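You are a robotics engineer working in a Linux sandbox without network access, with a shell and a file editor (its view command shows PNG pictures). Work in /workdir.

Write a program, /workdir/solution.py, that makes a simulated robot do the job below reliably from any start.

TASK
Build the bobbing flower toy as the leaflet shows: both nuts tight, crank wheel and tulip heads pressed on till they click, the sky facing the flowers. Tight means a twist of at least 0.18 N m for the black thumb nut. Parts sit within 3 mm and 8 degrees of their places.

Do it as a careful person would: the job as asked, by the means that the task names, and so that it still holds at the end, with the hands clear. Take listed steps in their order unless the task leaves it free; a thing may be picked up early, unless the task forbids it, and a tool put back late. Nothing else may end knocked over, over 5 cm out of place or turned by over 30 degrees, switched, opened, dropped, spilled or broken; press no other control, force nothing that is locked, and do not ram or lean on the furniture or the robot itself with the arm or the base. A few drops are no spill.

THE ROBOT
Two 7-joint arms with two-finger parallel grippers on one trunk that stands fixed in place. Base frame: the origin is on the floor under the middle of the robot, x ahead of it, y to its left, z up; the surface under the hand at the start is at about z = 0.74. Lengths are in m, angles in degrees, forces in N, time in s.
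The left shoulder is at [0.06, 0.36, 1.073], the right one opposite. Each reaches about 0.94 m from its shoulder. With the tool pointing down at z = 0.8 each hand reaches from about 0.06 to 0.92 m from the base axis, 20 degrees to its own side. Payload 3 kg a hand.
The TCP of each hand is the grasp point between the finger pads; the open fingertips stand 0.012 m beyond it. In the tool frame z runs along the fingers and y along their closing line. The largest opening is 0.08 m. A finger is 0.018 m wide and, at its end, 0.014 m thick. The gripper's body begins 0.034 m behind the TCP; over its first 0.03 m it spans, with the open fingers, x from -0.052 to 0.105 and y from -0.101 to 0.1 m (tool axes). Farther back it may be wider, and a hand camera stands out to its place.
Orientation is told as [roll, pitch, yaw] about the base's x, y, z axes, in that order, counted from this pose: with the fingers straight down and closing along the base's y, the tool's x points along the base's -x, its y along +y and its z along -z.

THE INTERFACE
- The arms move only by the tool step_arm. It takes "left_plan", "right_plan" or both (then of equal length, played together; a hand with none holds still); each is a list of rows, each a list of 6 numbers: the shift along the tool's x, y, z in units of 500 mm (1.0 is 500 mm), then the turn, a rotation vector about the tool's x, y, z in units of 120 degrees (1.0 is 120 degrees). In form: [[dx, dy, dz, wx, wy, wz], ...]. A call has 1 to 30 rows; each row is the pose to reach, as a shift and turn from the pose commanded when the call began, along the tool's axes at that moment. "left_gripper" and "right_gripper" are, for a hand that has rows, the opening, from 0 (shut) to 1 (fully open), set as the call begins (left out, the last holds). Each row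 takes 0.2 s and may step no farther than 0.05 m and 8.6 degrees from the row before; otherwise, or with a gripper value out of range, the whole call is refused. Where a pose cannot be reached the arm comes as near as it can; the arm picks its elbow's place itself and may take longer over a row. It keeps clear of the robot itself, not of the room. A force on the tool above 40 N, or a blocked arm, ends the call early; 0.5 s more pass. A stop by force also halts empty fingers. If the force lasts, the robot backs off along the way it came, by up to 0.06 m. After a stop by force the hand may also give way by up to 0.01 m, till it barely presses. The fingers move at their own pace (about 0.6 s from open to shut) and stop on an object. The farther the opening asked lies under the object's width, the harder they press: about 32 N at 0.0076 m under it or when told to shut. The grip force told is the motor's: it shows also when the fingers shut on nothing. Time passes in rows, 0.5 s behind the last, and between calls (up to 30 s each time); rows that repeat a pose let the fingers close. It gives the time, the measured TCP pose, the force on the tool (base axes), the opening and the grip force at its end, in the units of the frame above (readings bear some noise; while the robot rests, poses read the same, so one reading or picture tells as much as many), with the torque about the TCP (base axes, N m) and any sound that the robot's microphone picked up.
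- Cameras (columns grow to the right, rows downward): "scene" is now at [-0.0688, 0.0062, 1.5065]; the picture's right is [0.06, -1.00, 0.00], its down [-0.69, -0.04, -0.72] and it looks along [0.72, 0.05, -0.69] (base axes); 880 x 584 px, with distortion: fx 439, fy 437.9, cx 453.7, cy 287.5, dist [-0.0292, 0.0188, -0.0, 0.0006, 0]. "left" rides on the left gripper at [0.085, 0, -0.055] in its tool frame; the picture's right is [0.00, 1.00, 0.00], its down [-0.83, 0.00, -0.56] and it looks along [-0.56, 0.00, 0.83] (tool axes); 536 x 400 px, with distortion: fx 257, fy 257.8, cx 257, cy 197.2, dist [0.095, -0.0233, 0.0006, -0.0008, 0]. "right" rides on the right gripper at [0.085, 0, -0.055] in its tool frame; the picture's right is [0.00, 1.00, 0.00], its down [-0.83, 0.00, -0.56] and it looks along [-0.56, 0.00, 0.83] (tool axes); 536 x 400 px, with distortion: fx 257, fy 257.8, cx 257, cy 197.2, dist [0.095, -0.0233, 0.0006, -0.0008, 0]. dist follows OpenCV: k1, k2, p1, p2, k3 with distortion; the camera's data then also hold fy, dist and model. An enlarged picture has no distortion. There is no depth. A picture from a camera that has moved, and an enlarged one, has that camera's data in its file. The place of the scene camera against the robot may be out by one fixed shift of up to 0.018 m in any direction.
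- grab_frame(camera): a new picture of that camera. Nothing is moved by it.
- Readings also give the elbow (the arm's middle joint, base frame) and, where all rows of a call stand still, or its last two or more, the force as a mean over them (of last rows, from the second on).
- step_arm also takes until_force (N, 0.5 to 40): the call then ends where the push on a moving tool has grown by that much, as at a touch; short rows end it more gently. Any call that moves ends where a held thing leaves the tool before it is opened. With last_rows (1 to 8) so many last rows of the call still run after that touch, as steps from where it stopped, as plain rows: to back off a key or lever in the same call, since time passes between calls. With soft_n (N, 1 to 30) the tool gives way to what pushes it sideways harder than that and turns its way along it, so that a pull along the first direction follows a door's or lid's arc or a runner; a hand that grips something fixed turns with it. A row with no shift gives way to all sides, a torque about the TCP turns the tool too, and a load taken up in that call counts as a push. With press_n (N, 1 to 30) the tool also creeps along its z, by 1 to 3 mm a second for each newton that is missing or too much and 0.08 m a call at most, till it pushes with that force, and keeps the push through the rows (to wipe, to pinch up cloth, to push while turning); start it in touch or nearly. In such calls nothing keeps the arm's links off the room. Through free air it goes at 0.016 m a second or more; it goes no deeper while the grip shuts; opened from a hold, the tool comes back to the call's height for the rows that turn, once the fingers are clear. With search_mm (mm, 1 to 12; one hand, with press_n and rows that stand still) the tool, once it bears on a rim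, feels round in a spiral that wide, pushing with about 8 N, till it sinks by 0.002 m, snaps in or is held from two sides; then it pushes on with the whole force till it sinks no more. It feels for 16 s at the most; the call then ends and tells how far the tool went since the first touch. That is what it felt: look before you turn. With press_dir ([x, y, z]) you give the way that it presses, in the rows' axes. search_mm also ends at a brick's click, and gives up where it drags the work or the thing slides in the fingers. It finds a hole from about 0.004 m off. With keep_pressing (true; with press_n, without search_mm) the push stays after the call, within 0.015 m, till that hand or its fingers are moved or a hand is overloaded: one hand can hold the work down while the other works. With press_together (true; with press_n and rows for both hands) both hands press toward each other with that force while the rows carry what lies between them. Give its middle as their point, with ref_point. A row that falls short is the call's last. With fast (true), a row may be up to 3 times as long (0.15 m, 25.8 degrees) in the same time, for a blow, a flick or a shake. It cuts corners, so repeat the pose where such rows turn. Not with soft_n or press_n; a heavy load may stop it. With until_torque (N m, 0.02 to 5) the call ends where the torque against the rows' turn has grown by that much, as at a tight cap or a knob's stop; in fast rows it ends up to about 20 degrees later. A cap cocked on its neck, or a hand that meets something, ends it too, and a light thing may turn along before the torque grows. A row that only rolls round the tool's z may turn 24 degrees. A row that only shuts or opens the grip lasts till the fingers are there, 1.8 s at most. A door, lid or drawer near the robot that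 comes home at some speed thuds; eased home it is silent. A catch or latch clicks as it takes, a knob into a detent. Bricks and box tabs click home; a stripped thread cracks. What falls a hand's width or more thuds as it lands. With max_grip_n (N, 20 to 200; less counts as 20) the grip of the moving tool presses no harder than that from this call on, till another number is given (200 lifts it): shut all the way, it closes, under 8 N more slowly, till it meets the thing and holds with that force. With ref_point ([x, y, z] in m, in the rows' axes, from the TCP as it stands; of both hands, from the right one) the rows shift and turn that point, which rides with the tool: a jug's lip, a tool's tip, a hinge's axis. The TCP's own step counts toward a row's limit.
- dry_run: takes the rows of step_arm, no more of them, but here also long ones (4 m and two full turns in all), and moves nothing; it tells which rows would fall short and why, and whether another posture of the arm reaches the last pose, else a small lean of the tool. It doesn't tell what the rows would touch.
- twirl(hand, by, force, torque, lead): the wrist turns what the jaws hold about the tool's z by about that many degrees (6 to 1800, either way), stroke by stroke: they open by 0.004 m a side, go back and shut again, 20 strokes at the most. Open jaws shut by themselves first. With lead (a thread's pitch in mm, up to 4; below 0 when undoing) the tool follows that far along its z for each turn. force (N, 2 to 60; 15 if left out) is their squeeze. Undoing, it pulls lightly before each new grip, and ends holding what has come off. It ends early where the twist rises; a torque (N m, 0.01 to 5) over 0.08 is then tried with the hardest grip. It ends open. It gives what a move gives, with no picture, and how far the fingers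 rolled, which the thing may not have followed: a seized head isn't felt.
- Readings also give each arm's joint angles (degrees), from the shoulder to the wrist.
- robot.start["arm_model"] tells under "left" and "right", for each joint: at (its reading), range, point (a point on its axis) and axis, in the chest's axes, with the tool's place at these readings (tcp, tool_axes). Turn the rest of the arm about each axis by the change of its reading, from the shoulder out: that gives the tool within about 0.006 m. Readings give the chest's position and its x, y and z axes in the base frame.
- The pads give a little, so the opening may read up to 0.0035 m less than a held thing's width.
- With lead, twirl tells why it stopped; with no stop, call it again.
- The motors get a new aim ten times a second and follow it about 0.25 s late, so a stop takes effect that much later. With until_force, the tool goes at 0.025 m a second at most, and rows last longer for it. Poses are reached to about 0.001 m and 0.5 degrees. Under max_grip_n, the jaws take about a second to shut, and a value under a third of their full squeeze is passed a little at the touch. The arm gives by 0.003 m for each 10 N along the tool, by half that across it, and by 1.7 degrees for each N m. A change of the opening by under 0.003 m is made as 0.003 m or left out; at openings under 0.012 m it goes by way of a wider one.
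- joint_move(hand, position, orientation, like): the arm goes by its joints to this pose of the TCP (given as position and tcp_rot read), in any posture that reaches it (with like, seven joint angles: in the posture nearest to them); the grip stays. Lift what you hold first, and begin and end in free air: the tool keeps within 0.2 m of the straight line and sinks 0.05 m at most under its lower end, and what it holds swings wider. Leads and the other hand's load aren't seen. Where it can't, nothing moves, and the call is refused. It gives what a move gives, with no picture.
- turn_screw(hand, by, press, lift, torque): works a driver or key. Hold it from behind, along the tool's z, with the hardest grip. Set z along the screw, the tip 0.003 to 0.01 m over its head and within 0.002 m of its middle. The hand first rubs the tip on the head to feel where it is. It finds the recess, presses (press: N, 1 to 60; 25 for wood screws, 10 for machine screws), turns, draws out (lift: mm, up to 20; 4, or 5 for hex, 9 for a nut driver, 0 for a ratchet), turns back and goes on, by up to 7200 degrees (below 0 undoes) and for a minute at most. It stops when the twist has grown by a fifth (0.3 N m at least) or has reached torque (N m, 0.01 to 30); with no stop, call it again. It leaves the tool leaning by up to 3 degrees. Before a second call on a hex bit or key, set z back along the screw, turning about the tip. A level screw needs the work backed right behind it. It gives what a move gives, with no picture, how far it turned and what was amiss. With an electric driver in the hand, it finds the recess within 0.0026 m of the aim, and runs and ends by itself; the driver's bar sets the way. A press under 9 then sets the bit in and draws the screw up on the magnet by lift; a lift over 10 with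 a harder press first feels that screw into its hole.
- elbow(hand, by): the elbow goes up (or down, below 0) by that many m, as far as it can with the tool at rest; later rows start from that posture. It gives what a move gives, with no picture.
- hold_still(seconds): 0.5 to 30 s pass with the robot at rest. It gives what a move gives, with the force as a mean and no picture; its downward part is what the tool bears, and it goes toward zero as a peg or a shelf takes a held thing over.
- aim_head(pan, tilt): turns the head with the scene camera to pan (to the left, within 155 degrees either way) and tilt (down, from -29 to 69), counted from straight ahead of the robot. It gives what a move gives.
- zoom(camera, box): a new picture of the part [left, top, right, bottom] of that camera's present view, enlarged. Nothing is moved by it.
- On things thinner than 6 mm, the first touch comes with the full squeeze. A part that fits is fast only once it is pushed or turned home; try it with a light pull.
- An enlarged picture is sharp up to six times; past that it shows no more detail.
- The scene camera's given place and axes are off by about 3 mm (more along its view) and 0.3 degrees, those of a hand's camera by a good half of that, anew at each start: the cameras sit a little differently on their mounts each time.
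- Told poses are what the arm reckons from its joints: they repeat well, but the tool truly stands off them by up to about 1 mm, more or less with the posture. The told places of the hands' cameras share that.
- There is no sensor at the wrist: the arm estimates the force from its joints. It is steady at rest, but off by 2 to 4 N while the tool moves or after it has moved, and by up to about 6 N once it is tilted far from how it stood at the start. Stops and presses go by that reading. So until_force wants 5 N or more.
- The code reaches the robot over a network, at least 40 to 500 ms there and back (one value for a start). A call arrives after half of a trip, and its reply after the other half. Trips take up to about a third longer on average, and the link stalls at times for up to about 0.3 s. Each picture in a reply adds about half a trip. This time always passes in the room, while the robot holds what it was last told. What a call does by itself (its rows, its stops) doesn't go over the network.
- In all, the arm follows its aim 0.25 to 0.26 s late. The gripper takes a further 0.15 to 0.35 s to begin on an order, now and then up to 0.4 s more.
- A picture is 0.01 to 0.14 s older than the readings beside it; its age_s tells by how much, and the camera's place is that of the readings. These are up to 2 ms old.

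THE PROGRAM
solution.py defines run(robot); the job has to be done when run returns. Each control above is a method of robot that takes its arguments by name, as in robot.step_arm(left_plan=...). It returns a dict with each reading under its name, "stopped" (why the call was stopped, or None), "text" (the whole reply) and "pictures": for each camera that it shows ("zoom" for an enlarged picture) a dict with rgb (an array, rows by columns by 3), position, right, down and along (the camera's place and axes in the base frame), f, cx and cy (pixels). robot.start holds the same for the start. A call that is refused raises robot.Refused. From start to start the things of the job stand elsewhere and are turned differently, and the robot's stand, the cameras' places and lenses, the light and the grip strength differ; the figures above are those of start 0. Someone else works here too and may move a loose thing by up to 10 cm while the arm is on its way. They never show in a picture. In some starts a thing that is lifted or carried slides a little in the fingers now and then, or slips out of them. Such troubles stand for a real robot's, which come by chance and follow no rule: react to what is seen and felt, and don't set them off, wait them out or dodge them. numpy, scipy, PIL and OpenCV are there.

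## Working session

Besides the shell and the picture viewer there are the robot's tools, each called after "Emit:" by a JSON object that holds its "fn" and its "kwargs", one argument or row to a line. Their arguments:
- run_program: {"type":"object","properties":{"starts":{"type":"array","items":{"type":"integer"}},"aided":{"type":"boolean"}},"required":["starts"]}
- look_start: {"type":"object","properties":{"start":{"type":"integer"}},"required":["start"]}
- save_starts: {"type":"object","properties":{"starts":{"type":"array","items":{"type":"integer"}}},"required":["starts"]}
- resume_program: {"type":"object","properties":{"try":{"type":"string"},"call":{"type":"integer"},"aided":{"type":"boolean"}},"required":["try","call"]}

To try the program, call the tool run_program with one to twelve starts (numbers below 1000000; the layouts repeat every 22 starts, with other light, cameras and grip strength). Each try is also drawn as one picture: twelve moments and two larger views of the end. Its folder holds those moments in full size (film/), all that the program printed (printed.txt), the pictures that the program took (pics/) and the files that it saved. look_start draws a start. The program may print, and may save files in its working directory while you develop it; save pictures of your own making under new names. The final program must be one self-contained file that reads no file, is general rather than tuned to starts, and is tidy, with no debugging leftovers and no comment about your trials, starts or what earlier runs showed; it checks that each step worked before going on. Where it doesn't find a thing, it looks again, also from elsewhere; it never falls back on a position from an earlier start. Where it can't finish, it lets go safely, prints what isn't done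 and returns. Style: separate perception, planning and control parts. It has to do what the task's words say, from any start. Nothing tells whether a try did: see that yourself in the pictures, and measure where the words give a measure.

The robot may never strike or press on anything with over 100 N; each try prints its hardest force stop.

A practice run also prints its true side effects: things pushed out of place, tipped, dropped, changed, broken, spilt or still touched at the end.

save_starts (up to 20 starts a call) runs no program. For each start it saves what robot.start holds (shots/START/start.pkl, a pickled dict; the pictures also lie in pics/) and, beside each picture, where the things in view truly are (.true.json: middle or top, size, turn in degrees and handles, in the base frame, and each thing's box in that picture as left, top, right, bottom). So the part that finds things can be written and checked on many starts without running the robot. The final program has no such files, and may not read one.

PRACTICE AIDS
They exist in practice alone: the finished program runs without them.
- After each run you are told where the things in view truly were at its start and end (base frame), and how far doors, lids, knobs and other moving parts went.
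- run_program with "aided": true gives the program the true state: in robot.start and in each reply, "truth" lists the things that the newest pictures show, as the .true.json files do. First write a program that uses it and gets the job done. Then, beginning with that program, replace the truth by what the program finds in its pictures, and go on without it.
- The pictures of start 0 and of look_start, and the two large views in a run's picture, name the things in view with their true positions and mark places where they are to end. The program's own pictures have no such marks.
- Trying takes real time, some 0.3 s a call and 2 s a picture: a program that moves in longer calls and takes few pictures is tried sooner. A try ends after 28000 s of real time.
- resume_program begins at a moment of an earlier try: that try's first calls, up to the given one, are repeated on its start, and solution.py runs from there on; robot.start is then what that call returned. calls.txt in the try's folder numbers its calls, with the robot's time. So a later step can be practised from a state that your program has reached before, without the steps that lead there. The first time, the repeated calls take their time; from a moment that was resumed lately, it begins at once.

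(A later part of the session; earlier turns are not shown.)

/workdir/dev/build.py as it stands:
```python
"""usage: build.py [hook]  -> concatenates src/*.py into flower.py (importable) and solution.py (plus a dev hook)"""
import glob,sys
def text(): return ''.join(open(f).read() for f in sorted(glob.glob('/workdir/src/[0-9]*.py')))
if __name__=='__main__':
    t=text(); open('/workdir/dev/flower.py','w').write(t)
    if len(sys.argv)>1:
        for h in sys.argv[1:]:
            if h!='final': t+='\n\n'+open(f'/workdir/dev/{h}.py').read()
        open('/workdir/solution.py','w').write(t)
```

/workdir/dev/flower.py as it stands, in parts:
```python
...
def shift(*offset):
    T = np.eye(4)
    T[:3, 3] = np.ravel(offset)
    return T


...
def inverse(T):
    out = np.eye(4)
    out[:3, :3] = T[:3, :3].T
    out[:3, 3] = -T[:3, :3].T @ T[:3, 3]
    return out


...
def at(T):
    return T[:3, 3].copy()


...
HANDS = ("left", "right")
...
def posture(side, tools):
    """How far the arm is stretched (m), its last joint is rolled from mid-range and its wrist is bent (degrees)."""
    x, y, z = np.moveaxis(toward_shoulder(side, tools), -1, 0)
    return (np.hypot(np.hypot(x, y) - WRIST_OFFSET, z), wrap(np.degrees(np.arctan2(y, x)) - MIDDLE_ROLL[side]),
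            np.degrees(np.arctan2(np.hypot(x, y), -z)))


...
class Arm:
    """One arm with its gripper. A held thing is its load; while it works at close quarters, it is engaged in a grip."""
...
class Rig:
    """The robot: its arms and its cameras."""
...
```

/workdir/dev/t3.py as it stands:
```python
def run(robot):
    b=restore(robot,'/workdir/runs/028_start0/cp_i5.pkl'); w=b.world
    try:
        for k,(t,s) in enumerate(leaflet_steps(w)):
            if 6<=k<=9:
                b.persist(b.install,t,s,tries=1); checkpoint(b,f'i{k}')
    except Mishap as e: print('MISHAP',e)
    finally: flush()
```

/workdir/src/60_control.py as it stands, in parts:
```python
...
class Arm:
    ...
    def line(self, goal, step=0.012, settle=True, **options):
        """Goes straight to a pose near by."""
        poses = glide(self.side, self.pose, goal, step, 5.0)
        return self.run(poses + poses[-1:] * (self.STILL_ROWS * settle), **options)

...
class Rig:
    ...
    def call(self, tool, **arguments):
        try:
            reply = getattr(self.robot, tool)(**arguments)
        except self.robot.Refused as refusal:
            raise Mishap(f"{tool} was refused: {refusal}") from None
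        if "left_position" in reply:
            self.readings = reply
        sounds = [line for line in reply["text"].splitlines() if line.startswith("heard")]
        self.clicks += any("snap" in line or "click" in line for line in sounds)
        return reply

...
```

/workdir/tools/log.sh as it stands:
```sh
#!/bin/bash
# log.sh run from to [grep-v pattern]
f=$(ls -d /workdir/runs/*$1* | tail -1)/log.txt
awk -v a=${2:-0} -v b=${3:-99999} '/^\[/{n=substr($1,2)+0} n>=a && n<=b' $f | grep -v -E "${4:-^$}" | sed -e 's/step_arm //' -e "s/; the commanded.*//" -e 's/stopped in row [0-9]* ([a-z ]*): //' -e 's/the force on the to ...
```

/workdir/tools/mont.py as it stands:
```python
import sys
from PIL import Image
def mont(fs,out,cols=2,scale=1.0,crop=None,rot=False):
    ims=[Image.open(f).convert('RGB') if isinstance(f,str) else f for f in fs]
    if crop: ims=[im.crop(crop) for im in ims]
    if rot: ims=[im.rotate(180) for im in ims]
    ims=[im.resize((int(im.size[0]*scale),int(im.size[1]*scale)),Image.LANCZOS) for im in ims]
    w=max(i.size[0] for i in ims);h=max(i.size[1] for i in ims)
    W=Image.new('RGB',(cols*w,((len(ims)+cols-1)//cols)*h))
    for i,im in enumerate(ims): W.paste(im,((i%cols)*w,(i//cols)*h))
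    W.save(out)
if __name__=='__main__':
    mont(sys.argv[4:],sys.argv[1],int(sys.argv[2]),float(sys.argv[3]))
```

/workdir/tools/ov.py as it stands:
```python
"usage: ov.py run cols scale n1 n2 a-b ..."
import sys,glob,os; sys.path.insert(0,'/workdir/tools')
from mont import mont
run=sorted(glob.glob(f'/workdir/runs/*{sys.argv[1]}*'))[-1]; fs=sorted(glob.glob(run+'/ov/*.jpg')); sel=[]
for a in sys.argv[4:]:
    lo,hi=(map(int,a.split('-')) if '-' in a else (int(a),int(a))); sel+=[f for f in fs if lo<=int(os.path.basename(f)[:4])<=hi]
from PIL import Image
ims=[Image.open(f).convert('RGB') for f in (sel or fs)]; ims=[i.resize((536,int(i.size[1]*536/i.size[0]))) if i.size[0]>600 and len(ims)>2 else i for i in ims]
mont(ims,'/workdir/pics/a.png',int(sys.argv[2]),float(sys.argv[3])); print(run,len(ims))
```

```bash
cd /workdir; W=230 tools/log.sh 031 225 999 '^\[[0-9]* [0-9]*s\]   step_arm [a-z]* [0-9]* \{\}' | head -150
```

```text
[226] fit [226] crank wheel s0.77 n236 d[ 0.1 0.2 -0.1 0.1 0.1 -0.4] {}
[228] right 7 {until_force: 8} [ 635.8 -175.3 767.6] yaw 135 lean 30>135 F [-0.1 -0.6 1.3] o 69.6 
[229] fit [229] crank wheel s0.92 n270 d[ 0.5 0. -0.1 -0.1 -0. 0.9] {}
[230] right 1 {right_gripper: 0.0} [ 635.9 -175.3 767.4] yaw 135 lean 30>135 F [-0.4 -0.4 0.7] o 47.9 
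[231] approach
[233] fit [233] crank wheel s0.91 n241 d[ 0.2 -0.4 -0.3 0.4 -0.7 0.4] {}
[234] right 6 {until_force: 8} [ 708.7 -110.3 803.8] yaw 83 lean 30>84 F [ 0.5 0. -0.2] o 47.9 
[234] second_eye right
[235] left 18 {left_gripper: 1.0} [ 475.1 84.2 1027.2] yaw -17 lean 14>-14 F [-1.7 1.4 0.8] o 79.8 
[236] -> second_eye left 8.3s
[236] measure right crank wheel
[238] fit [237, 238] grp s0.72 n147 d[ 0.3 -0.8 -0.5 -0.3 -0.2 0.1] {left: [2.0, -0.8, -0.0]}
[238] fit [237, 238] crank wheel s0.86 n364 d[ 0.3 0.1 -0.1 0.3 0.7 0.1] {left: [0.5, 0.3, 0.2]}
[238] fit [237, 238] crank wheel s0.87 n362 d[ 0. 0. -0.1 -0. 0. 0.1] | grp s0.71 n145 d[-0. 0.6 -0.3 -0. 0. -0.1] {left: [0.9, 0.1, 0.1]}
[239] right 4 {until_force: 8} [ 709.6 -107. 804.1] yaw 83 lean 30>84 F [ 0.9 0.1 -1.5] o 47.9 
[239] steady left
[239] grips_on base left
[239] -> grips_on 
 pick left [727.5 49.8 837.5] yaw -96 lean 0>-126 open 78 back [ 0. 0. 55.] cost 0.0 in-part [ 0. 0. 98.]
 place left [727.5 49.8 837.5] yaw -96 lean 0>-126 open 78 back [ 0. 0. 55.] cost 0.0 in-part [ 0. 0. 98.] 0.3s
[240] left 21 {left_gripper: 0.971} [727. 49.9 891.4] yaw -96 lean 0>-133 F [-0.9 -0.3 0.1] o 79.8 
[241] fit [241] grp s0.99 n167 d[-0.6 0.8 0.5 0.2 0.3 -0.1] {}
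[243] left 7 {until_force: 8} [726.7 50. 837.8] yaw -96 lean 0>155 F [-1.7 -0.7 1.5] o 79.8 
[244] fit [244] grp s0.86 n127 d[ 0.3 -0.3 -0. 0. -0.1 0.1] {}
[245] left 1 {left_gripper: 0.0} [726.6 50.1 837.9] yaw -96 lean 0>155 F [-3. 0.1 1.2] o 55.6 
[245] insert right crank wheel
[246] right 16 {until_force: 7} [712.2 -89.8 803.5] yaw 84 lean 30>85 F [-1.5 -3.5 -0.9] o 47.9 
[246] click_on right crank wheel
[247] right 8 {press_n: 12, } [714.3 -85.2 803.3] yaw 84 lean 30>85 F [ -2.9 -10. -0.7] o 47.9 
[248] right 8 {press_n: 17, } [715.4 -80.6 803.5] yaw 84 lean 30>85 F [ -3.5 -16.3 -0.4] o 47.9 
[248] KEYS [(heard, snap)]
[248] TEXT heard: snap
[249] right 8 {press_n: 1, } [712.8 -84.6 803.5] yaw 84 lean 30>85 F [-0.9 -0.7 -0.2] o 47.9 
[249] withdraw right base
[250] right 1 {right_gripper: 0.875} [712.8 -84.5 803.6] yaw 84 lean 30>85 F [-0.5 0.8 0.1] o 69.6 
[251] withdraw left
[252] left 1 {left_gripper: 0.971} [726.8 50. 837.8] yaw -97 lean 0>155 F [-0.3 1.1 0.1] o 77.7 
[253] check crank wheel
[255] fit [254, 255] grp s0.86 n216 d[ 0.3 2. 0.1 0.2 0.1 -0. ] {}
[255] fit [254, 255] crank wheel s0.98 n206 d[-0.1 -1.5 0.2 0.6 -0. 0.3] {right: [0.0, 0.4, -0.0]}
[255] misfit crank wheel out 1.5 beside 0.2 askew 0.6
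[256] left 21 {left_gripper: 1.0} [ 464.9 450. 1000.5] yaw -39 lean 0>168 F [ 0. -0.3 0.5] o 77.7 
[257] === checkpoint i6 call 257
[257] install short stem
[257] plan short stem
[257] -> plan 
 pick right [ 870.3 -209.9 821. ] yaw 0 lean 45>-0 open 21 back [-39. 0. 39.] cost 0.5 in-part [-0. 0. 73.]
 place right [722.3 0.2 893.9] yaw -6 lean 45>-6 open 30 back [-38. 4. 39.] cost 0.0 in-part [ 0. -0. 73.] 1.5s
[257] take short stem
[258] right 26 {right_gripper: 0.259} [ 831.2 -209.9 861. ] yaw 0 lean 45>-0 F [1.5 0.4 0.9] o 20.6 
[259] fit [259] grp s0.84 n195 d[-3.5 -0.7 -0.3 0.3 -0.2 -0.2] {}
[259] fit [259] short stem s0.89 n106 d[-0.1 -0. -0.1 -0.1 -0.9 -0. ] {}
[261] right 7 {until_force: 8} [ 866.7 -210.7 820.7] yaw 0 lean 46>0 F [ 0.6 -0.1 2. ] o 20.6 
[262] fit [262] grp s0.72 n207 d[-0.1 -0.3 -0. -0. -0.1 0.1] {}
[262] fit [262] short stem s0.75 n124 d[ 0.3 0.1 -0.1 0.1 1.6 0. ] {}
[263] right 1 {right_gripper: 0.0} [ 866.7 -210.7 820.8] yaw 0 lean 46>0 F [ 0.6 -0.2 2.2] o 7.3 
[264] approach
[266] fit [266] short stem s0.87 n146 d[-0.4 -0.1 0.1 -0.1 -0. 0.1] {}
[267] right 6 {until_force: 8} [721.9 0.2 939.1] yaw -6 lean 46>-6 F [ 1.3 -1.4 1.6] o 7.3 
[267] second_eye right
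[268] left 18 {left_gripper: 1.0} [759.4 239.6 999.4] yaw -100 lean 17>-105 F [-1.5 0.4 1.1] o 77.7 
[269] -> second_eye left 4.8s
[269] measure right short stem
[271] fit [270, 271] grp s0.84 n286 d[-0.6 -0.8 -0.4 -0.1 0. 0.2] {left: [0.8, -0.2, 0.5]}
[271] fit [270, 271] short stem s0.93 n243 d[ 0.2 0. -0.2 0.4 -0.3 0.4] {left: [0.8, -1.7, 0.7]}
[271] fit [270, 271] short stem s0.94 n241 d[ 0.6 -0. -0.2 0.6 0. 0.6] | deck s0.94 n301 d[-0. -0. -0. -0. 0.1 0. ] {left: [0.8, 0.1, 0.5]}
[272] right 4 {until_force: 8} [722.2 0.3 935.8] yaw -6 lean 46>-6 F [0.7 1.5 1.9] o 7.3 
[272] insert right short stem
[273] right 30 {until_force: 7} [721.9 -0.1 893.2] yaw -6 lean 45>-6 F [1.7 0.5 1.3] o 7.3 
[274] right 2 {until_force: 7} [721.9 -0.1 893.3] yaw -6 lean 45>-6 F [1.7 0.4 1.3] o 7.3 
[274] withdraw right deck
[275] right 1 {right_gripper: 0.371} [721.7 0.1 893. ] yaw -6 lean 46>-6 F [ 1. -0.5 0.1] o 30.1 
[276] check short stem
[278] fit [277, 278] grp s0.86 n265 d[-0.2 0.3 -0.1 -0. -0.2 -0.1] {left: [0.4, -0.0, 0.4], right: [-0.4, -0.0, -0.2]}
[278] fit [277, 278] short stem s0.79 n204 d[-0.1 -0.3 -0.5 0.5 -0.5 -0. ] {left: [0.4, -0.6, 0.3], right: [0.1, 0.4, -0.2]}
[278] fit [277, 278] short stem s0.82 n164 d[-0. -0.3 2.2 0.5 -0.5 -0. ] {left: [0.4, -0.5, -0.1], right: [0.2, 0.4, -0.5]}
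[278] fit [277, 278] short stem s0.97 n172 d[-0. -0.2 1.3 0.5 -0.5 -0. ] {left: [0.5, -0.5, -0.1], right: [-0.0, 0.4, -0.3]}
[278] fit [277, 278] short stem s0.98 n171 d[-0. -0.2 -1.4 0.5 -0.5 -0. ] {left: [0.4, -0.5, 0.3], right: [-0.0, 0.4, 0.1]}
[278] fit [277, 278] short stem s0.75 n181 d[-0. -0.3 -2.8 0.5 -0.5 -0. ] {left: [0.3, -0.5, 0.4], right: [0.4, 0.4, 0.3]}
[278] fit [277, 278] short stem s0.97 n173 d[-0.2 0. -0.1 -0. -0. -1.5] {left: [0.2, -0.4, 0.1], right: [-0.2, 0.4, -0.1]}
[278] misfit short stem out 0.0 beside 0.7 askew 0.7
[279] left 20 {left_gripper: 1.0} [ 422.4 530.7 1000.4] yaw -30 lean 1>-115 F [-1.5 -1.8 0.4] o 77.7 
[280] === checkpoint i7 call 280
[280] install medium stem
[280] plan medium stem
[280] -> plan 
 pick right [ 866.6 -257.1 851.5] yaw 15 lean 15>15 open 30 back [-14. -4. 53.] cost 0.0 in-part [ -0. -0. 104.]
 place right [732.6 103.3 924.6] yaw 39 lean 15>40 open 30 back [-11. -9. 53.] cost 0.0 in-part [ 0. 0. 104.] 0.2s
[280] take medium stem
[281] right 19 {right_gripper: 0.371} [ 853.2 -260.2 905. ] yaw 15 lean 15>15 F [1.1 0.5 1.3] o 30.1 
[282] fit [282] grp s0.96 n189 d[-0. 0.3 0.1 0.1 0.1 -0.1] {}
[282] fit [282] medium stem s1.00 n201 d[ 0. -0. -0. -0. 0. 0.3] {}
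[284] right 7 {until_force: 8} [ 867.1 -257.5 851.3] yaw 15 lean 15>15 F [ 0.2 -0.2 1.4] o 30.1 
[285] fit [285] grp s0.92 n226 d[-0.1 -0.4 0. -0. -0. 0.1] {}
[285] fit [285] medium stem s0.98 n127 d[ 0.6 0.1 -0.1 0.2 -1. 1. ] {}
[286] right 1 {right_gripper: 0.0} [ 867.1 -257.5 851.3] yaw 15 lean 15>15 F [ 0.2 -0.4 1.3] o 7.3 
[287] approach
[289] fit [289] medium stem s0.92 n146 d[ 0. -0.9 0.6 -0.1 -2.8 0.2] {}
[290] right 6 {until_force: 8} [732.7 103.7 970. ] yaw 39 lean 11>39 F [1.2 0.3 0.5] o 7.3 
[290] second_eye right
[291] left 21 {left_gripper: 1.0} [619.2 298.7 936. ] yaw -60 lean 18>-60 F [-1. 0.4 0.9] o 77.7 
[291] -> second_eye left 3.9s
[291] measure right medium stem
[293] fit [292, 293] grp s0.86 n242 d[ 0.6 -0.1 -0.2 0. 0. -0.1] {left: [1.0, -0.4, -0.2]}
[293] fit [292, 293] medium stem s0.93 n257 d[-1.3 -0.1 0.2 -0.1 4. -0.1] {left: [0.8, 1.1, -1.1]}
[293] fit [292, 293] medium stem s0.93 n254 d[ 0.3 0. -0.4 -0. 0. 0. ] | deck s0.91 n310 d[ 0.1 0.1 -0.1 -0. 0. -0. ] {left: [0.9, 0.0, -0.2]}
[294] right 4 {until_force: 8} [733.9 103.5 966.9] yaw 39 lean 15>40 F [ 0.3 -0.1 0.3] o 7.3 
[294] measure right medium stem
[296] fit [295, 296] grp s0.83 n244 d[-0.1 0.1 0.2 0.1 0. -0. ] {left: [1.6, -0.4, -0.2]}
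[296] fit [295, 296] medium stem s0.96 n283 d[-0.7 0. 0.8 0. 0.1 -0.1] {left: [2.0, 0.7, -0.9]}
[296] fit [295, 296] medium stem s0.96 n286 d[ 0.6 0. -0.7 -0. 0. 0. ] | deck s0.91 n329 d[ 0.1 0.1 -0.1 0. 0. 0.1] {left: [1.8, -0.4, -0.5]}
[297] right 4 {until_force: 8} [733. 103.4 965.7] yaw 39 lean 15>40 F [0.6 0. 0.5] o 7.3 
[297] insert right medium stem
[298] right 30 {until_force: 7} [733.4 103.5 924.1] yaw 39 lean 15>40 F [-0.2 -0.8 0.7] o 7.3 
[299] right 2 {until_force: 7} [733.3 103.3 923.1] yaw 39 lean 15>40 F [ 0.5 -0.9 0.2] o 7.3 
[299] withdraw right deck
[300] right 1 {right_gripper: 0.371} [733.3 103.3 923.1] yaw 39 lean 15>40 F [ 0.4 -0.8 0.2] o 29.4 
[301] check medium stem
[303] fit [302, 303] grp s0.86 n243 d[-0.9 0.3 0.1 0.1 0. 0. ] {left: [0.8, -0.3, -0.2], right: [-0.7, 0.3, -0.0]}
[303] fit [302, 303] short stem s0.67 n190 d[ 0. -0.5 2.4 0.5 -0. 0. ] {left: [0.8, 0.1, -0.0], right: [0.3, -0.1, -0.6]}
[303] fit [302, 303] short stem s0.94 n210 d[ 0.1 -0.3 3.8 0.7 -0.2 0. ] {left: [0.8, -0.1, 0.1], right: [-0.2, 0.2, -1.1]}
[303] fit [302, 303] short stem s0.99 n213 d[ 0.1 -0.3 1.7 0.8 -0.3 0. ] {left: [0.8, -0.1, -0.0], right: [-0.1, 0.2, -0.4]}
[303] fit [302, 303] short stem s0.99 n214 d[ 0.1 -0.3 -0.9 0.8 -0.3 0. ] {left: [0.7, -0.1, 0.4]}
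[303] fit [302, 303] short stem s0.64 n246 d[ 0.1 -0.4 0.8 0.7 -0.2 0. ] {left: [0.7, 0.0, 0.1]}
[303] fit [302, 303] medium stem s0.89 n195 d[ 0.1 0.2 0.6 -1.1 0.1 0. ] {left: [0.2, 0.3, -1.4], right: [-0.5, -0.1, 1.2]}
[303] fit [302, 303] medium stem s0.96 n200 d[ 0.1 0.2 -1.1 -1. -0. 0. ] {left: [0.4, 0.3, -0.1], right: [-0.8, -0.1, 0.3]}
[303] fit [302, 303] medium stem s0.96 n198 d[ 0.1 0.2 -3.7 -1. -0. 0. ] {left: [0.4, 0.2, 0.3], right: [-0.7, -0.0, 0.6]}
[303] fit [302, 303] medium stem s0.67 n210 d[ 0.1 0.1 -1.6 -1. 0. 0. ] {left: [0.4, 0.1, -0.0], right: [-0.6, 0.1, 0.4]}
[303] fit [302, 303] medium stem s0.60 n231 d[-0. 0.2 -1.1 -1. 0. 0. ] {left: [0.5, 0.1, 0.3], right: [-0.9, -0.1, -0.0]}
[303] fit [302, 303] medium stem s0.95 n201 d[ 0.3 -0.1 -0.2 0. 0. 0.7] {left: [0.5, 0.3, -0.2], right: [-0.6, -0.3, 0.2]}
[303] misfit medium stem out 0.0 beside 1.0 askew 1.0
[304] left 21 {left_gripper: 1.0} [ 399.8 550.3 1000. ] yaw -25 lean 0>-115 F [ 0.2 -0.3 0.3] o 77.7 
[304] === checkpoint i8 call 304
[304] install long stem
[304] plan long stem
[304] -> plan 
 pick right [ 866.3 -165.2 875.9] yaw 15 lean 15>16 open 30 back [-14. -4. 53.] cost 0.0 in-part [ 0. 0. 128.]
 place right [727.5 51.7 948.5] yaw -6 lean 15>-6 open 30 back [-14. 1. 53.] cost 0.0 in-part [ 0. -0. 128.] 0.3s
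[304] take long stem
[305] right 18 {right_gripper: 0.371} [ 851.9 -169.5 930.1] yaw 15 lean 15>15 F [0.6 0.1 0.2] o 29.4 
[306] fit [306] grp s0.89 n213 d[ 0.1 0.3 0.2 -0.1 -0. -0.1] {}
[306] fit [306] long stem s0.90 n220 d[ 0.1 0. 0. 0.1 -0.3 -0.3] {}
[308] right 7 {until_force: 8} [ 866.5 -164. 875.7] yaw 15 lean 16>16 F [0.7 0. 0.7] o 29.4 
[309] fit [309] grp s0.87 n233 d[ 0.4 -0.3 -0.4 0. 0. -0. ] {}
[309] fit [309] long stem s0.93 n137 d[ 0.2 0.1 -0.1 0. 0.1 0.4] {}
[310] right 4 {until_force: 8} [ 866.5 -164.8 875.9] yaw 15 lean 15>15 F [0.6 0.4 1.3] o 29.4 
[311] right 1 {right_gripper: 0.0} [ 866.5 -164.8 876. ] yaw 15 lean 15>15 F [0.6 0.4 1.3] o 7.3 
[312] approach
[314] fit [314] long stem s0.96 n153 d[-0.5 -0. 0.3 -0.1 0.2 -0.2] {}
[315] right 6 {until_force: 8} [727.4 52.2 994.2] yaw -6 lean 14>-6 F [0.5 0.7 0.4] o 7.3 
```

View /workdir/runs/031_start0/film.png

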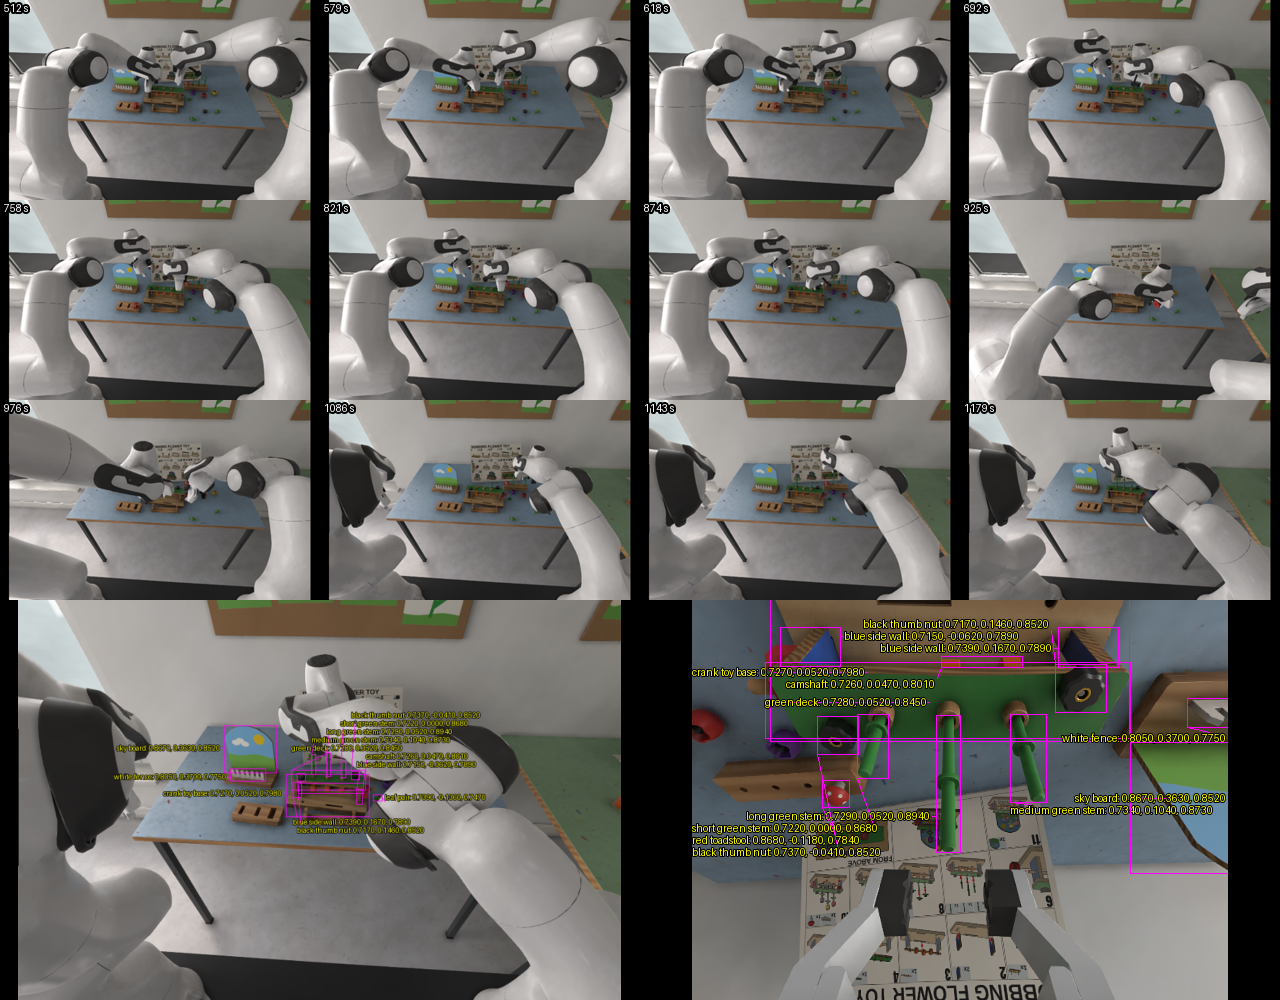

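```bash
cd /workdir; python - <<'EOF'
p='src/60_control.py'; s=open(p).read()
s=s.replace('''        sounds = [line for line in reply["text"].splitlines() if line.startswith("heard")]
        self.clicks += any("snap" in line or "click" in line for line in sounds)
''','''        self.clicks += any(sound in str(reply.get("heard")) for sound in ("snap", "click"))
''')
open(p,'w').write(s)
EOF
sed -i 's#028_start0/cp_i5#031_start0/cp_i9#; s/6<=k<=9/10<=k<=15/' dev/t3.py; python dev/build.py dbg t3; grep checkpoint runs/031_start0/log.txt
```

```text
[257 385s] === checkpoint i6 call 257
[280 420s] === checkpoint i7 call 280
[304 455s] === checkpoint i8 call 304
[326 491s] === checkpoint i9 call 326
```

Emit:
{"fn": "resume_program", "kwargs": {
  "try": "031_start0",
  "call": 326
}}

```text
start 0: the program ran to its end; ended at 1266 s after 28 calls; force stops 0; side effects: none; picture: runs/032_start0/film.png
truly, at the start (base frame, m): crank toy base middle [0.785, 0.074, 0.798], turned -91.0 degrees; blue side wall middle [0.634, 0.351, 0.791], turned -95.0 degrees; blue side wall middle [0.628, 0.293, 0.791], turned -95.0 degrees; camshaft middle [0.658, 0.033, 0.773], turned 99.0 degrees; green deck middle [0.579, 0.025, 0.753], turned -91.0 degrees; medium green stem middle [0.867, -0.256, 0.809], turned -90.0 degrees; leaf pair middle [0.739, -0.136, 0.747], turned -75.0 degrees; long green stem middle [0.867, -0.164, 0.821], turned -90.0 degrees; leaf pair middle [0.551, -0.146, 0.747], turned -109.0 degrees; short green stem middle [0.867, -0.21, 0.798], turned -90.0 degrees; leaf pair middle [0.624, -0.319, 0.747], turned -56.0 degrees; red toadstool middle [0.867, -0.118, 0.784], turned -90.0 degrees; white fence middle [0.805, 0.37,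 0.775], turned -97.0 degrees; sky board middle [0.867, 0.363, 0.852], turned -97.0 degrees; black thumb nut middle [0.627, -0.156, 0.748], turned -71.0 degrees; black thumb nut middle [0.619, -0.235, 0.748], turned -107.0 degrees
truly, at the end (base frame, m): crank toy base middle [0.727, 0.052, 0.798], turned -96.0 degrees; blue side wall middle [0.739, 0.167, 0.789], turned -96.0 degrees; blue side wall middle [0.716, -0.062, 0.789], turned -96.0 degrees; camshaft middle [0.726, 0.047, 0.801], turned -6.0 degrees; green deck middle [0.728, 0.052, 0.845], turned -96.0 degrees; medium green stem middle [0.734, 0.104, 0.873], turned -66.0 degrees; leaf pair middle [0.739, -0.136, 0.747], turned -75.0 degrees; long green stem middle [0.728, 0.052, 0.894], turned -110.0 degrees; leaf pair middle [0.721, 0.0, 0.881], turned -98.0 degrees; short green stem middle [0.722, 0.0, 0.867], turned -97.0 degrees; leaf pair middle [0.626, -0.239, 0.747], turned -67.0 degrees; red toadstool middle [0.867, -0.119, 0.784], turned -90.0 degrees; white fence middle [0.805, 0.37, 0.775], turned -97.0 degrees; sky board middle [0.867, 0.363, 0.852], turned -97.0 degrees; black thumb nut middle [0.717, 0.146, 0.852], turned -35.0 degrees; black thumb nut middle [0.738, -0.041, 0.852], turned -169.0 degrees
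Trouble: the leaf pair isn't where it was.
MISHAP the leaf pair isn't where it was
```

```bash
cd /workdir; W=200 tools/log.sh 032 0 999 '^\[[0-9]* [0-9]*s\]   step_arm [a-z]* [0-9]* \{\}|fit \[[0-9, ]*\] [a-z]* stem|fit \[[0-9, ]*\] grp|second_eye|measure|approach|_gripper' | head -120
```

```text
[326] install leaf pair
[326] plan leaf pair
[326] -> plan 
 pick left [ 553.8 -147.1 757.4] yaw -78 lean 0>-179 open 40 back [ 0. 0. 55.] cost 0.0 in-part [-0. 0. 17.]
 place left [721.1 0.5 890.3] yaw -68 lean 0>-112 open 40 back [ 0. 0. 55.] cost 0.5 in-part [ 0. -0. 18.] 6.5s
[326] take leaf pair
[331] fit [331] leaf pair s1.00 n133 d[-3.3 1.5 0.3 -0. 0.1 -0.6] {}
[333] left 7 {until_force: 8} [ 551.5 -145.5 757.8] yaw -79 lean 0>-79 F [-0.3 0.2 2.1] o 39.9 
[334] fit [334] leaf pair s0.99 n143 d[ 0. -0.2 -0. -0.1 0. -0. ] {}
[338] fit [338] leaf pair s0.96 n92 d[ 0.1 0.7 -0.6 0.6 -0.2 0.1] {}
[339] left 6 {until_force: 8} [721.4 1. 942.9] yaw -68 lean 1>22 F [-1.9 -0.1 1.5] o 17.1 
[342] fit [341, 342] leaf pair s0.90 n181 d[ 0.1 -0.2 -0.1 -1.3 0. -0.3] {right: [-0.3, 0.6, 0.3]}
[342] fit [341, 342] leaf pair s0.91 n180 d[ 0.1 -0. -0.1 -0.3 -0. -0.1] | short stem s1.00 n229 d[ 0.2 -0.6 -0.2 0.3 0.5 -0. ] {right: [-0.7, 0.5, 0.5]}
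[343] left 4 {until_force: 8} [722.6 0.7 939. ] yaw -68 lean 1>-158 F [-2.1 -2. 1.2] o 17.1 
[343] insert left leaf pair
[344] left 30 {until_force: 7} [721.3 0.4 895.5] yaw -68 lean 1>-158 F [-0.6 -1. 1.7] o 17.1 
[345] left 7 {until_force: 7} [722.8 0.5 890.6] yaw -68 lean 2>180 F [-0.9 -0.6 3.5] o 17.1 
[345] withdraw left short stem
[347] check leaf pair
[349] fit [348, 349] leaf pair s0.93 n191 d[-0.3 0.2 0. -0.2 0.6 -0.6] {left: [0.4, -0.6, -0.5], right: [-0.3, 0.6, 0.5]}
[349] misfit leaf pair out 0.0 beside 0.3 askew 0.9
[350] === checkpoint i10 call 350
[350] install leaf pair
[350] plan leaf pair
[350] -> plan 
 pick right [ 628.2 -321.2 757.5] yaw 79 lean 15>79 open 40 back [ -3. -14. 53.] cost 0.3 in-part [ 0. 0. 18.]
 place right [734. 103.3 917.5] yaw 71 lean 15>77 open 40 back [ -3. -14. 53.] cost 0.6 in-part [-0. -0. 18.] 3.2s
[350] take leaf pair
[354] fit [354] leaf pair s0.00 n105 d[ 0. 0. 0. -0. -0. 0.] {}
[354] !! take the leaf pair isnt where it was
[354] !! install the leaf pair isnt where it was
```

```bash
cd /workdir; sed -i 's#031_start0/cp_i9#032_start0/cp_i10#; s/10<=k<=15/11<=k<=15/; s/tries=1/tries=3/' dev/t3.py; python dev/build.py dbg t3
cat > tools/brief.sh <<'EOF'
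#!/bin/bash
# brief.sh run from to : only the eventful lines
W=${W:-190} /workdir/tools/log.sh $1 ${2:-0} ${3:-99999} '^\[[0-9]* [0-9]*s\]   step_arm [a-z]* [0-9]* \{\}[^S]*$|fit \[[0-9, ]*\] [a-z ]* s(0\.[7-9]|1\.)[^|]*$|fit \[[0-9, ]*\] [a-z]* stem s[^|]*$|second_eye|measure|approach|_gripper: [01]\.[0-9]*[1-9]|_gripper.: (1\.0|0\.[0-9]*[1-9])|until_force.: 8[^S]*$|\] plan |-> plan|withdraw|\] take|\] check|\] insert'
EOF
chmod +x tools/brief.sh
```

```text
(no output)
```

Emit:
{"fn": "resume_program", "kwargs": {
  "try": "032_start0",
  "call": 350
}}

```text
start 0: the program ran to its end; ended at 1434 s after 65 calls; force stops 0; side effects: toy leaves0 is still touched; picture: runs/033_start0/film.png
truly, at the start (base frame, m): crank toy base middle [0.785, 0.074, 0.798], turned -91.0 degrees; blue side wall middle [0.634, 0.351, 0.791], turned -95.0 degrees; blue side wall middle [0.628, 0.293, 0.791], turned -95.0 degrees; camshaft middle [0.658, 0.033, 0.773], turned 99.0 degrees; green deck middle [0.579, 0.025, 0.753], turned -91.0 degrees; medium green stem middle [0.867, -0.256, 0.809], turned -90.0 degrees; leaf pair middle [0.739, -0.136, 0.747], turned -75.0 degrees; long green stem middle [0.867, -0.164, 0.821], turned -90.0 degrees; leaf pair middle [0.551, -0.146, 0.747], turned -109.0 degrees; short green stem middle [0.867, -0.21, 0.798], turned -90.0 degrees; leaf pair middle [0.624, -0.319, 0.747], turned -56.0 degrees; red toadstool middle [0.867, -0.118, 0.784], turned -90.0 degrees; white fence middle [0.805, 0.37, 0.775], turned -97.0 degrees; sky board middle [0.867, 0.363, 0.852], turned -97.0 degrees; black thumb nut middle [0.627, -0.156, 0.748], turned -71.0 degrees; black thumb nut middle [0.619, -0.235, 0.748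], turned -107.0 degrees
truly, at the end (base frame, m): crank toy base middle [0.727, 0.052, 0.798], turned -96.0 degrees; blue side wall middle [0.739, 0.167, 0.789], turned -96.0 degrees; blue side wall middle [0.716, -0.062, 0.789], turned -96.0 degrees; camshaft middle [0.726, 0.047, 0.801], turned -6.0 degrees; green deck middle [0.728, 0.052, 0.845], turned -96.0 degrees; medium green stem middle [0.734, 0.104, 0.873], turned -66.0 degrees; leaf pair middle [0.718, 0.03, 1.018], turned -110.0 degrees; long green stem middle [0.728, 0.052, 0.894], turned -110.0 degrees; leaf pair middle [0.721, 0.0, 0.881], turned -98.0 degrees; short green stem middle [0.722, 0.0, 0.867], turned -97.0 degrees; leaf pair middle [0.735, 0.104, 0.898], turned -64.0 degrees; red toadstool middle [0.867, -0.119, 0.784], turned -90.0 degrees; white fence middle [0.805, 0.37, 0.775], turned -97.0 degrees; sky board middle [0.867, 0.363, 0.852], turned -97.0 degrees; black thumb nut middle [0.717, 0.146, 0.852], turned -35.0 degrees; black thumb nut middle [0.738, -0.041, 0.852], turned -169.0 degrees
Trouble: the leaf pair isn't where it was.
Trouble: the medium stem isn't where it was.
Trouble: the right hand fell short of its goal.
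Trouble: the right hand fell short of its goal.
Trouble: the right hand fell short of its goal.
MISHAP the right hand fell short of its goal
```

```bash
cd /workdir; tools/brief.sh 033 | head -120
```

```text
[350] install leaf pair
 pick right [ 628.2 -321.2 757.5] yaw 79 lean 15>79 open 40 back [ -3. -14. 53.] cost 0.3 in-part [ 0. 0. 18.]
 place right [734. 103.3 917.5] yaw 71 lean 15>77 open 40 back [ -3. -14. 53.] cost 0.6 in-part [-0. -0. 18.] 2.5s
[354] fit [354] leaf pair s0.00 n104 d[ 0. 0. 0. 0. 0. -0.] {}
[354] !! take the leaf pair isnt where it was
[354] !! install the leaf pair isnt where it was
[354] recover
[354] survey
[356] fit [356] leaf pair s0.00 n39 d[ 0. 0. 0. 0. 0. -0.] {}
[356] fit [356] leaf pair s0.00 n0 d[0. 0. 0. 0. 0. 0.] {}
[356] fit [356] leaf pair s0.00 n0 d[0. 0. 0. 0. 0. 0.] {}
[356] fit [356] leaf pair s0.00 n0 d[0. 0. 0. 0. 0. 0.] {}
[356] install leaf pair
 pick left [ 629.7 -240.8 757.5] yaw -52 lean 30>-52 open 40 back [-17. 22. 48.] cost 0.4 in-part [ 0. -0. 17.]
 place left [735.7 104.2 907.6] yaw -48 lean 29>-50 open 40 back [-17. 20. 48.] cost 0.5 in-part [ 0. 0. 18.] 5.0s
[363] left 1 {left_gripper: 0.0} [ 625.3 -239.8 757.5] yaw -52 lean 30>-52 F [0.3 1.2 0. ] o 17.1 
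[371] fit [370, 371] grp s0.48 n33 d[-1.8 0.2 -0.3 0.1 -0. -1.1] {}
[371] fit [370, 371] grp s0.55 n31 d[-6.9 3.6 -0.2 -0.1 -0. 0.4] {}
[371] fit [370, 371] grp s0.12 n56 d[-4.7 3.5 -0.6 0.1 -0. -0.6] {}
[371] fit [370, 371] grp s0.47 n34 d[-4. -5.1 0.3 -0. -0. -0.9] {}
[371] fit [370, 371] leaf pair s0.83 n180 d[-0.1 -0. 0. -0.1 -0. 0.1] | medium stem s0.03 n296 d[-0.4 -0.2 -1.4 0.1 0.1 -0. ] {right: [0.6, -0.2, -0.3]}
[371] !! install the medium stem isnt where it was
[371] recover
[372] left 17 {until_force: 15} [ 737.4 104.1 1010.9] yaw -48 lean 28>-51 F [-0.7 0.5 -0.1] o 17.1 
[372] survey
[377] fit [377] grp s0.69 n134 d[-0.1 0.1 0.3 -0. 0.1 -0. ] {}
[377] install leaf pair
 pick held
 place left [735.6 104.9 906.9] yaw -48 lean 29>-50 open 39 back [-17. 20. 48.] cost 0.8 in-part [-1. 0. 17.] 0.1s
[385] fit [384, 385] grp s0.51 n55 d[-2.4 -0.4 -0.3 0.2 0.1 -0.8] {}
[385] fit [384, 385] grp s0.58 n57 d[ 2.3 -0.4 -0.3 0.1 0. -2.3] {}
[385] fit [384, 385] grp s0.46 n56 d[-5.6 -9.1 0.5 0.2 -0.1 2.4] {}
[385] fit [384, 385] leaf pair s0.87 n188 d[ 0.6 0. -0.5 -0.4 0.2 -0.5] | medium stem s0.92 n291 d[ 0.5 0.4 -0.3 -0.1 -0.1 -0. ] {right: [-0.7, 0.2, -0.8]}
[387] left 30 {until_force: 7} [735.1 103.5 910. ] yaw -54 lean 28>-58 F [-1. -1. -0.3] o 17.1 
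[388] left 7 {until_force: 7} [734.5 104. 906.7] yaw -54 lean 28>-57 F [ 1. -1.9 1.2] o 17.1 
[392] fit [391, 392] grp s0.27 n202 d[ 0.2 -0.1 0.4 -0.1 -0.2 0. ] {left: [1.0, 0.2, 0.7], right: [-0.6, 0.2, -0.8]}
[392] fit [391, 392] grp s0.67 n159 d[ 0.2 0.2 2.5 0.1 -0.3 0. ] {left: [1.1, 0.5, -0.1], right: [-1.4, -0.0, -0.5]}
[392] fit [391, 392] grp s0.65 n191 d[ 0.1 0.2 1.8 -1.6 0.1 -0. ] {left: [-0.0, 0.3, -0.2], right: [-0.4, 0.0, -0.3]}
[392] fit [391, 392] grp s0.38 n210 d[ 0.1 -0.1 -1.8 -1.6 -0. 0. ] {left: [0.4, -0.2, 0.3], right: [-0.2, 0.4, 0.2]}
[392] fit [391, 392] grp s0.30 n219 d[ 0.1 -0.1 -1. -1.6 0. 0. ] {left: [0.3, -0.3, 0.1], right: [-0.2, 0.4, 0.2]}
[392] misfit leaf pair out -0.1 beside 0.5 askew 0.9
[394] === checkpoint i11 call 394
[394] install leaf pair
 pick right [ 742. -136.8 757.5] yaw 91 lean 15>91 open 40 back [ 0. -14. 53.] cost 0.4 in-part [ 0. 0. 17.]
 place right [727.8 51.9 940.1] yaw 54 lean 15>56 open 40 back [ -8. -12. 53.] cost 0.5 in-part [ 0. 0. 18.] 1.6s
[403] right 1 {right_gripper: 0.0} [ 739. -136.5 757.1] yaw 91 lean 15>90 F [-0.1 0.6 0.9] o 17.1 
[405] !! install the right hand fell short of its goal
[405] recover
[405] survey
[408] install leaf pair
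 pick held
 place right [729.5 52.8 939.8] yaw 56 lean 15>57 open 39 back [ -8. -12. 53.] cost 1.0 in-part [ 0. -1. 17.] 0.1s
[410] !! install the right hand fell short of its goal
[410] recover
[410] survey
[413] install leaf pair
 pick held
 place right [729.4 52.9 939.9] yaw 56 lean 15>57 open 39 back [ -8. -12. 53.] cost 1.0 in-part [ 0. -1. 17.] 0.1s
[415] !! install the right hand fell short of its goal
```

```bash
cd /workdir; W=220 tools/log.sh 033 364 372 | head -40; W=220 tools/log.sh 033 403 410 'fit'| head -30; python tools/ov.py 033 4 0.6 365-371 384-385 391-392
```

```text
[364] left 3 {} [ 626.3 -239.8 772.7] yaw -52 lean 30>-52 F [-0.4 0.5 -1.9] o 17.1 
[364] approach
[365] left 28 {} [739.1 103.1 994. ] yaw -48 lean 28>-51 F [ 1. -0.1 0.9] o 17.1 
[366] fit [366] leaf pair s0.91 n58 d[-1. -0.7 0.2 -0.3 -0.6 0.1] {}
[367] left 6 {until_force: 8} [736.7 105.1 958.8] yaw -48 lean 28>-51 F [1.5 1.1 0.4] o 17.1 
[367] second_eye left
[368] right 19 {right_gripper: 1.0} [ 566.4 -81.4 1012.1] yaw 44 lean 17>44 F [0.3 0. 0.5] o 79.8 
[369] right 6 {} [ 575.8 -56.5 1012.8] yaw 45 lean 18>45 F [ 0.2 -0.5 -0.5] o 79.8 
[369] -> second_eye right 4.3s
[369] measure left leaf pair
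[371] fit [370, 371] grp s0.48 n33 d[-1.8 0.2 -0.3 0.1 -0. -1.1] {}
[371] fit [370, 371] grp s0.55 n31 d[-6.9 3.6 -0.2 -0.1 -0. 0.4] {}
[371] fit [370, 371] grp s0.12 n56 d[-4.7 3.5 -0.6 0.1 -0. -0.6] {}
[371] fit [370, 371] grp s0.47 n34 d[-4. -5.1 0.3 -0. -0. -0.9] {}
[371] fit [370, 371] leaf pair s0.83 n178 d[ 0.4 -0.1 -0.4 0. 0.4 0.2] {right: [0.6, -0.1, -0.3]}
[371] fit [370, 371] leaf pair s0.83 n180 d[-0.1 -0. 0. -0.1 -0. 0.1] | medium stem s0.03 n296 d[-0.4 -0.2 -1.4 0.1 0.1 -0. ] {right: [0.6, -0.2, -0.3]}
[371] !! measure the medium stem isnt where it was
[371] !! install the medium stem isnt where it was
[371] recover
[372] left 17 {until_force: 15} [ 737.4 104.1 1010.9] yaw -48 lean 28>-51 F [-0.7 0.5 -0.1] o 17.1 
[372] survey
[403] right 1 {right_gripper: 0.0} [ 739. -136.5 757.1] yaw 91 lean 15>90 F [-0.1 0.6 0.9] o 17.1 
[404] right 3 {} [ 739. -136.6 772.4] yaw 91 lean 15>90 F [-1. 0.3 0. ] o 17.1 
[404] approach
[405] right 22 {} [ 732.3 17.2 1028.1] yaw 60 lean 15>62 F [ 0.2 -0.1 0. ] o 17.1 
[405] !! approach the right hand fell short of its goal
[405] !! install the right hand fell short of its goal
[405] recover
[405] survey
[406] right 18 {} [ 491. -396.1 1027.5] yaw 35 lean 4>59 F [0. 0.2 1.6] o 17.1 
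[407] right 11 {} [ 400.5 -549.4 1000.1] yaw 25 lean 0>-173 F [-0.2 0.3 0.2] o 17.1 
[408] install leaf pair
[408] plan leaf pair
[408] -> plan 
 pick held
 place right [729.5 52.8 939.8] yaw 56 lean 15>57 open 39 back [ -8. -12. 53.] cost 1.0 in-part [ 0. -1. 17.] 0.1s
[408] approach
[409] right 18 {} [ 629.8 -131.3 1028.2] yaw 46 lean 10>57 F [-1.1 -1. 0.4] o 17.1 
[410] right 12 {} [ 716.4 31. 1026.8] yaw 55 lean 14>57 F [-0.2 -0.6 -0.4] o 17.1 
[410] !! approach the right hand fell short of its goal
[410] !! install the right hand fell short of its goal
[410] recover
[410] survey
/workdir/runs/033_start0 7
```

View /workdir/pics/a.png

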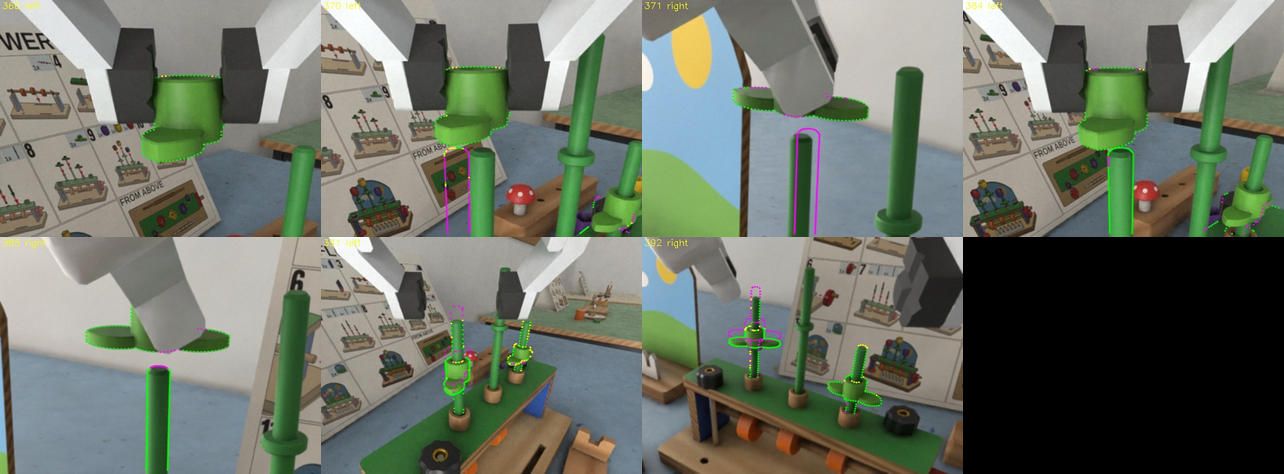

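```bash
cd /workdir; cat > dev/t4.py <<'EOF'
def run(robot):
    print(robot.start['text'])
    rig=Rig.__new__(Rig); rig.robot=robot; rig.readings=robot.start; rig.clicks=0; rig.arms={s:Arm(rig,s) for s in HANDS}
    arm=rig.arms['right']; T=arm.pose
    print(posture('right',T),posture('right',shift(-.004,.035,0)@T))
    G=inverse(T)@shift(-.004,.035,0)@T
    print(robot.dry_run(right_plan=[list(at(G)/.5)+[0,0,0]])['text'][:600])
    r=robot.step_arm(right_plan=[list(at(G)/.5)+[0,0,0]]*5); print([l for l in r['text'].split('\n') if not l.startswith('left')])
EOF
python dev/build.py dbg t4
```

```text
(no output)
```

Emit:
{"fn": "resume_program", "kwargs": {
  "try": "033_start0",
  "call": 405
}}

```text
start 0: the program ran to its end; ended at 1405 s after 2 calls; force stops 0; side effects: toy leaves0 is still touched; picture: runs/034_start0/film.png
truly, at the start (base frame, m): crank toy base middle [0.785, 0.074, 0.798], turned -91.0 degrees; blue side wall middle [0.634, 0.351, 0.791], turned -95.0 degrees; blue side wall middle [0.628, 0.293, 0.791], turned -95.0 degrees; camshaft middle [0.658, 0.033, 0.773], turned 99.0 degrees; green deck middle [0.579, 0.025, 0.753], turned -91.0 degrees; medium green stem middle [0.867, -0.256, 0.809], turned -90.0 degrees; leaf pair middle [0.739, -0.136, 0.747], turned -75.0 degrees; long green stem middle [0.867, -0.164, 0.821], turned -90.0 degrees; leaf pair middle [0.551, -0.146, 0.747], turned -109.0 degrees; short green stem middle [0.867, -0.21, 0.798], turned -90.0 degrees; leaf pair middle [0.624, -0.319, 0.747], turned -56.0 degrees; red toadstool middle [0.867, -0.118, 0.784], turned -90.0 degrees; white fence middle [0.805, 0.37, 0.775], turned -97.0 degrees; sky board middle [0.867, 0.363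, 0.852], turned -97.0 degrees; black thumb nut middle [0.627, -0.156, 0.748], turned -71.0 degrees; black thumb nut middle [0.619, -0.235, 0.748], turned -107.0 degrees
truly, at the end (base frame, m): crank toy base middle [0.727, 0.052, 0.798], turned -96.0 degrees; blue side wall middle [0.739, 0.167, 0.789], turned -96.0 degrees; blue side wall middle [0.716, -0.062, 0.789], turned -96.0 degrees; camshaft middle [0.726, 0.047, 0.801], turned -6.0 degrees; green deck middle [0.728, 0.052, 0.845], turned -96.0 degrees; medium green stem middle [0.734, 0.104, 0.873], turned -66.0 degrees; leaf pair middle [0.732, 0.017, 1.018], turned -110.0 degrees; long green stem middle [0.729, 0.052, 0.894], turned -110.0 degrees; leaf pair middle [0.721, 0.0, 0.881], turned -98.0 degrees; short green stem middle [0.722, 0.0, 0.867], turned -97.0 degrees; leaf pair middle [0.735, 0.103, 0.898], turned -69.0 degrees; red toadstool middle [0.867, -0.119, 0.784], turned -90.0 degrees; white fence middle [0.805, 0.37, 0.775], turned -97.0 degrees; sky board middle [0.867, 0.363, 0.852], turned -97.0 degrees; black thumb nut middle [0.717, 0.146, 0.852], turned -35.0 degrees; black thumb nut middle [0.738, -0.041, 0.852], turned -169.0 degrees
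time: 1403.6
left_position: [0.4003, 0.5507, 0.9995]
left_tcp_rot: [-0.2, -0.1, -25.0]
left_contact_force: [-2.2, 1.3, -0.4]
left_moment: [-0.22, -0.33, 0.0]
left_opening: 0.0794
left_gripper_force: 0.1
left_joint angles: [-148.8, 41.6, 120.5, 150.3, -40.6, 61.2, -23.1]
left_elbow: [-0.0558, 0.5131, 1.3371]
right_position: [0.7314, 0.018, 1.0278]
right_tcp_rot: [0.6, -14.6, 59.6]
right_contact_force: [0.0, 0.2, 0.0]
right_moment: [-0.23, -0.04, -0.09]
right_opening: 0.0171
right_gripper_force: 31.7
right_joint angles: [163.7, -75.7, -89.4, 71.1, -74.9, 80.6, -4.3]
right_elbow: [0.3771, -0.367, 1.152]
right hand out of reach, approached as far as the arm can: row 16 (row 16: joint 1 at its end (1 is at the shoulder); short by 0.007 m and 1.0 degrees)
right joints allow a turn about the tool's z of: [120.0, -200.0]
chest position: [-0.0001, 0.0, 1.0732]
chest axes: [[1.0, -0.0002, 0.0001], [0.0002, 1.0, -0.0001], [-0.0001, 0.0001, 1.0]]
head pan, tilt: [3.7, 43.7]
(np.float64(0.6554062336768145), np.float64(-13.35738748936447), np.float64(89.96217067817828)) (np.float64(0.6682803482612335), np.float64(-15.801478694784748), np.float64(89.40820297597784))
right hand would fall short: row 1 (row 1: joint 1 at its end (1 is at the shoulder); short by 0.035 m and 0.0 degrees; another posture of the arm reaches the last pose)
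['time: 1404.8', 'right_position: [0.7319, 0.0174, 1.0275]', 'right_tcp_rot: [0.5, -14.5, 59.8]', 'right_contact_force: [-0.2, -0.3, 0.1]', 'right_moment: [-0.08, -0.03, 0.07]', 'right_opening: 0.0171', 'right_gripper_force: 32.0', 'right_joint angles: [163.7, -75.6, -89.5, 71.0, -74.9, 80.7, -4.5]', 'right_elbow: [0.377, -0.366, 1.152]', 'right hand out of reach, approached as far as the arm can: row 1 (row 1: joint 1 at its end (1 is at the shoulder); short by 0.035 m and 0.0 degrees)', "right joints allow a turn about the tool's z of: [120.0, -200.0]", 'chest position: [0.0, -0.0001, 1.0732]', 'chest axes: [[1.0, 0.0, 0.0], [0.0, 1.0, 0.0], [0.0, 0.0, 1.0]]', 'head pan, tilt: [3.7, 43.7]']
```

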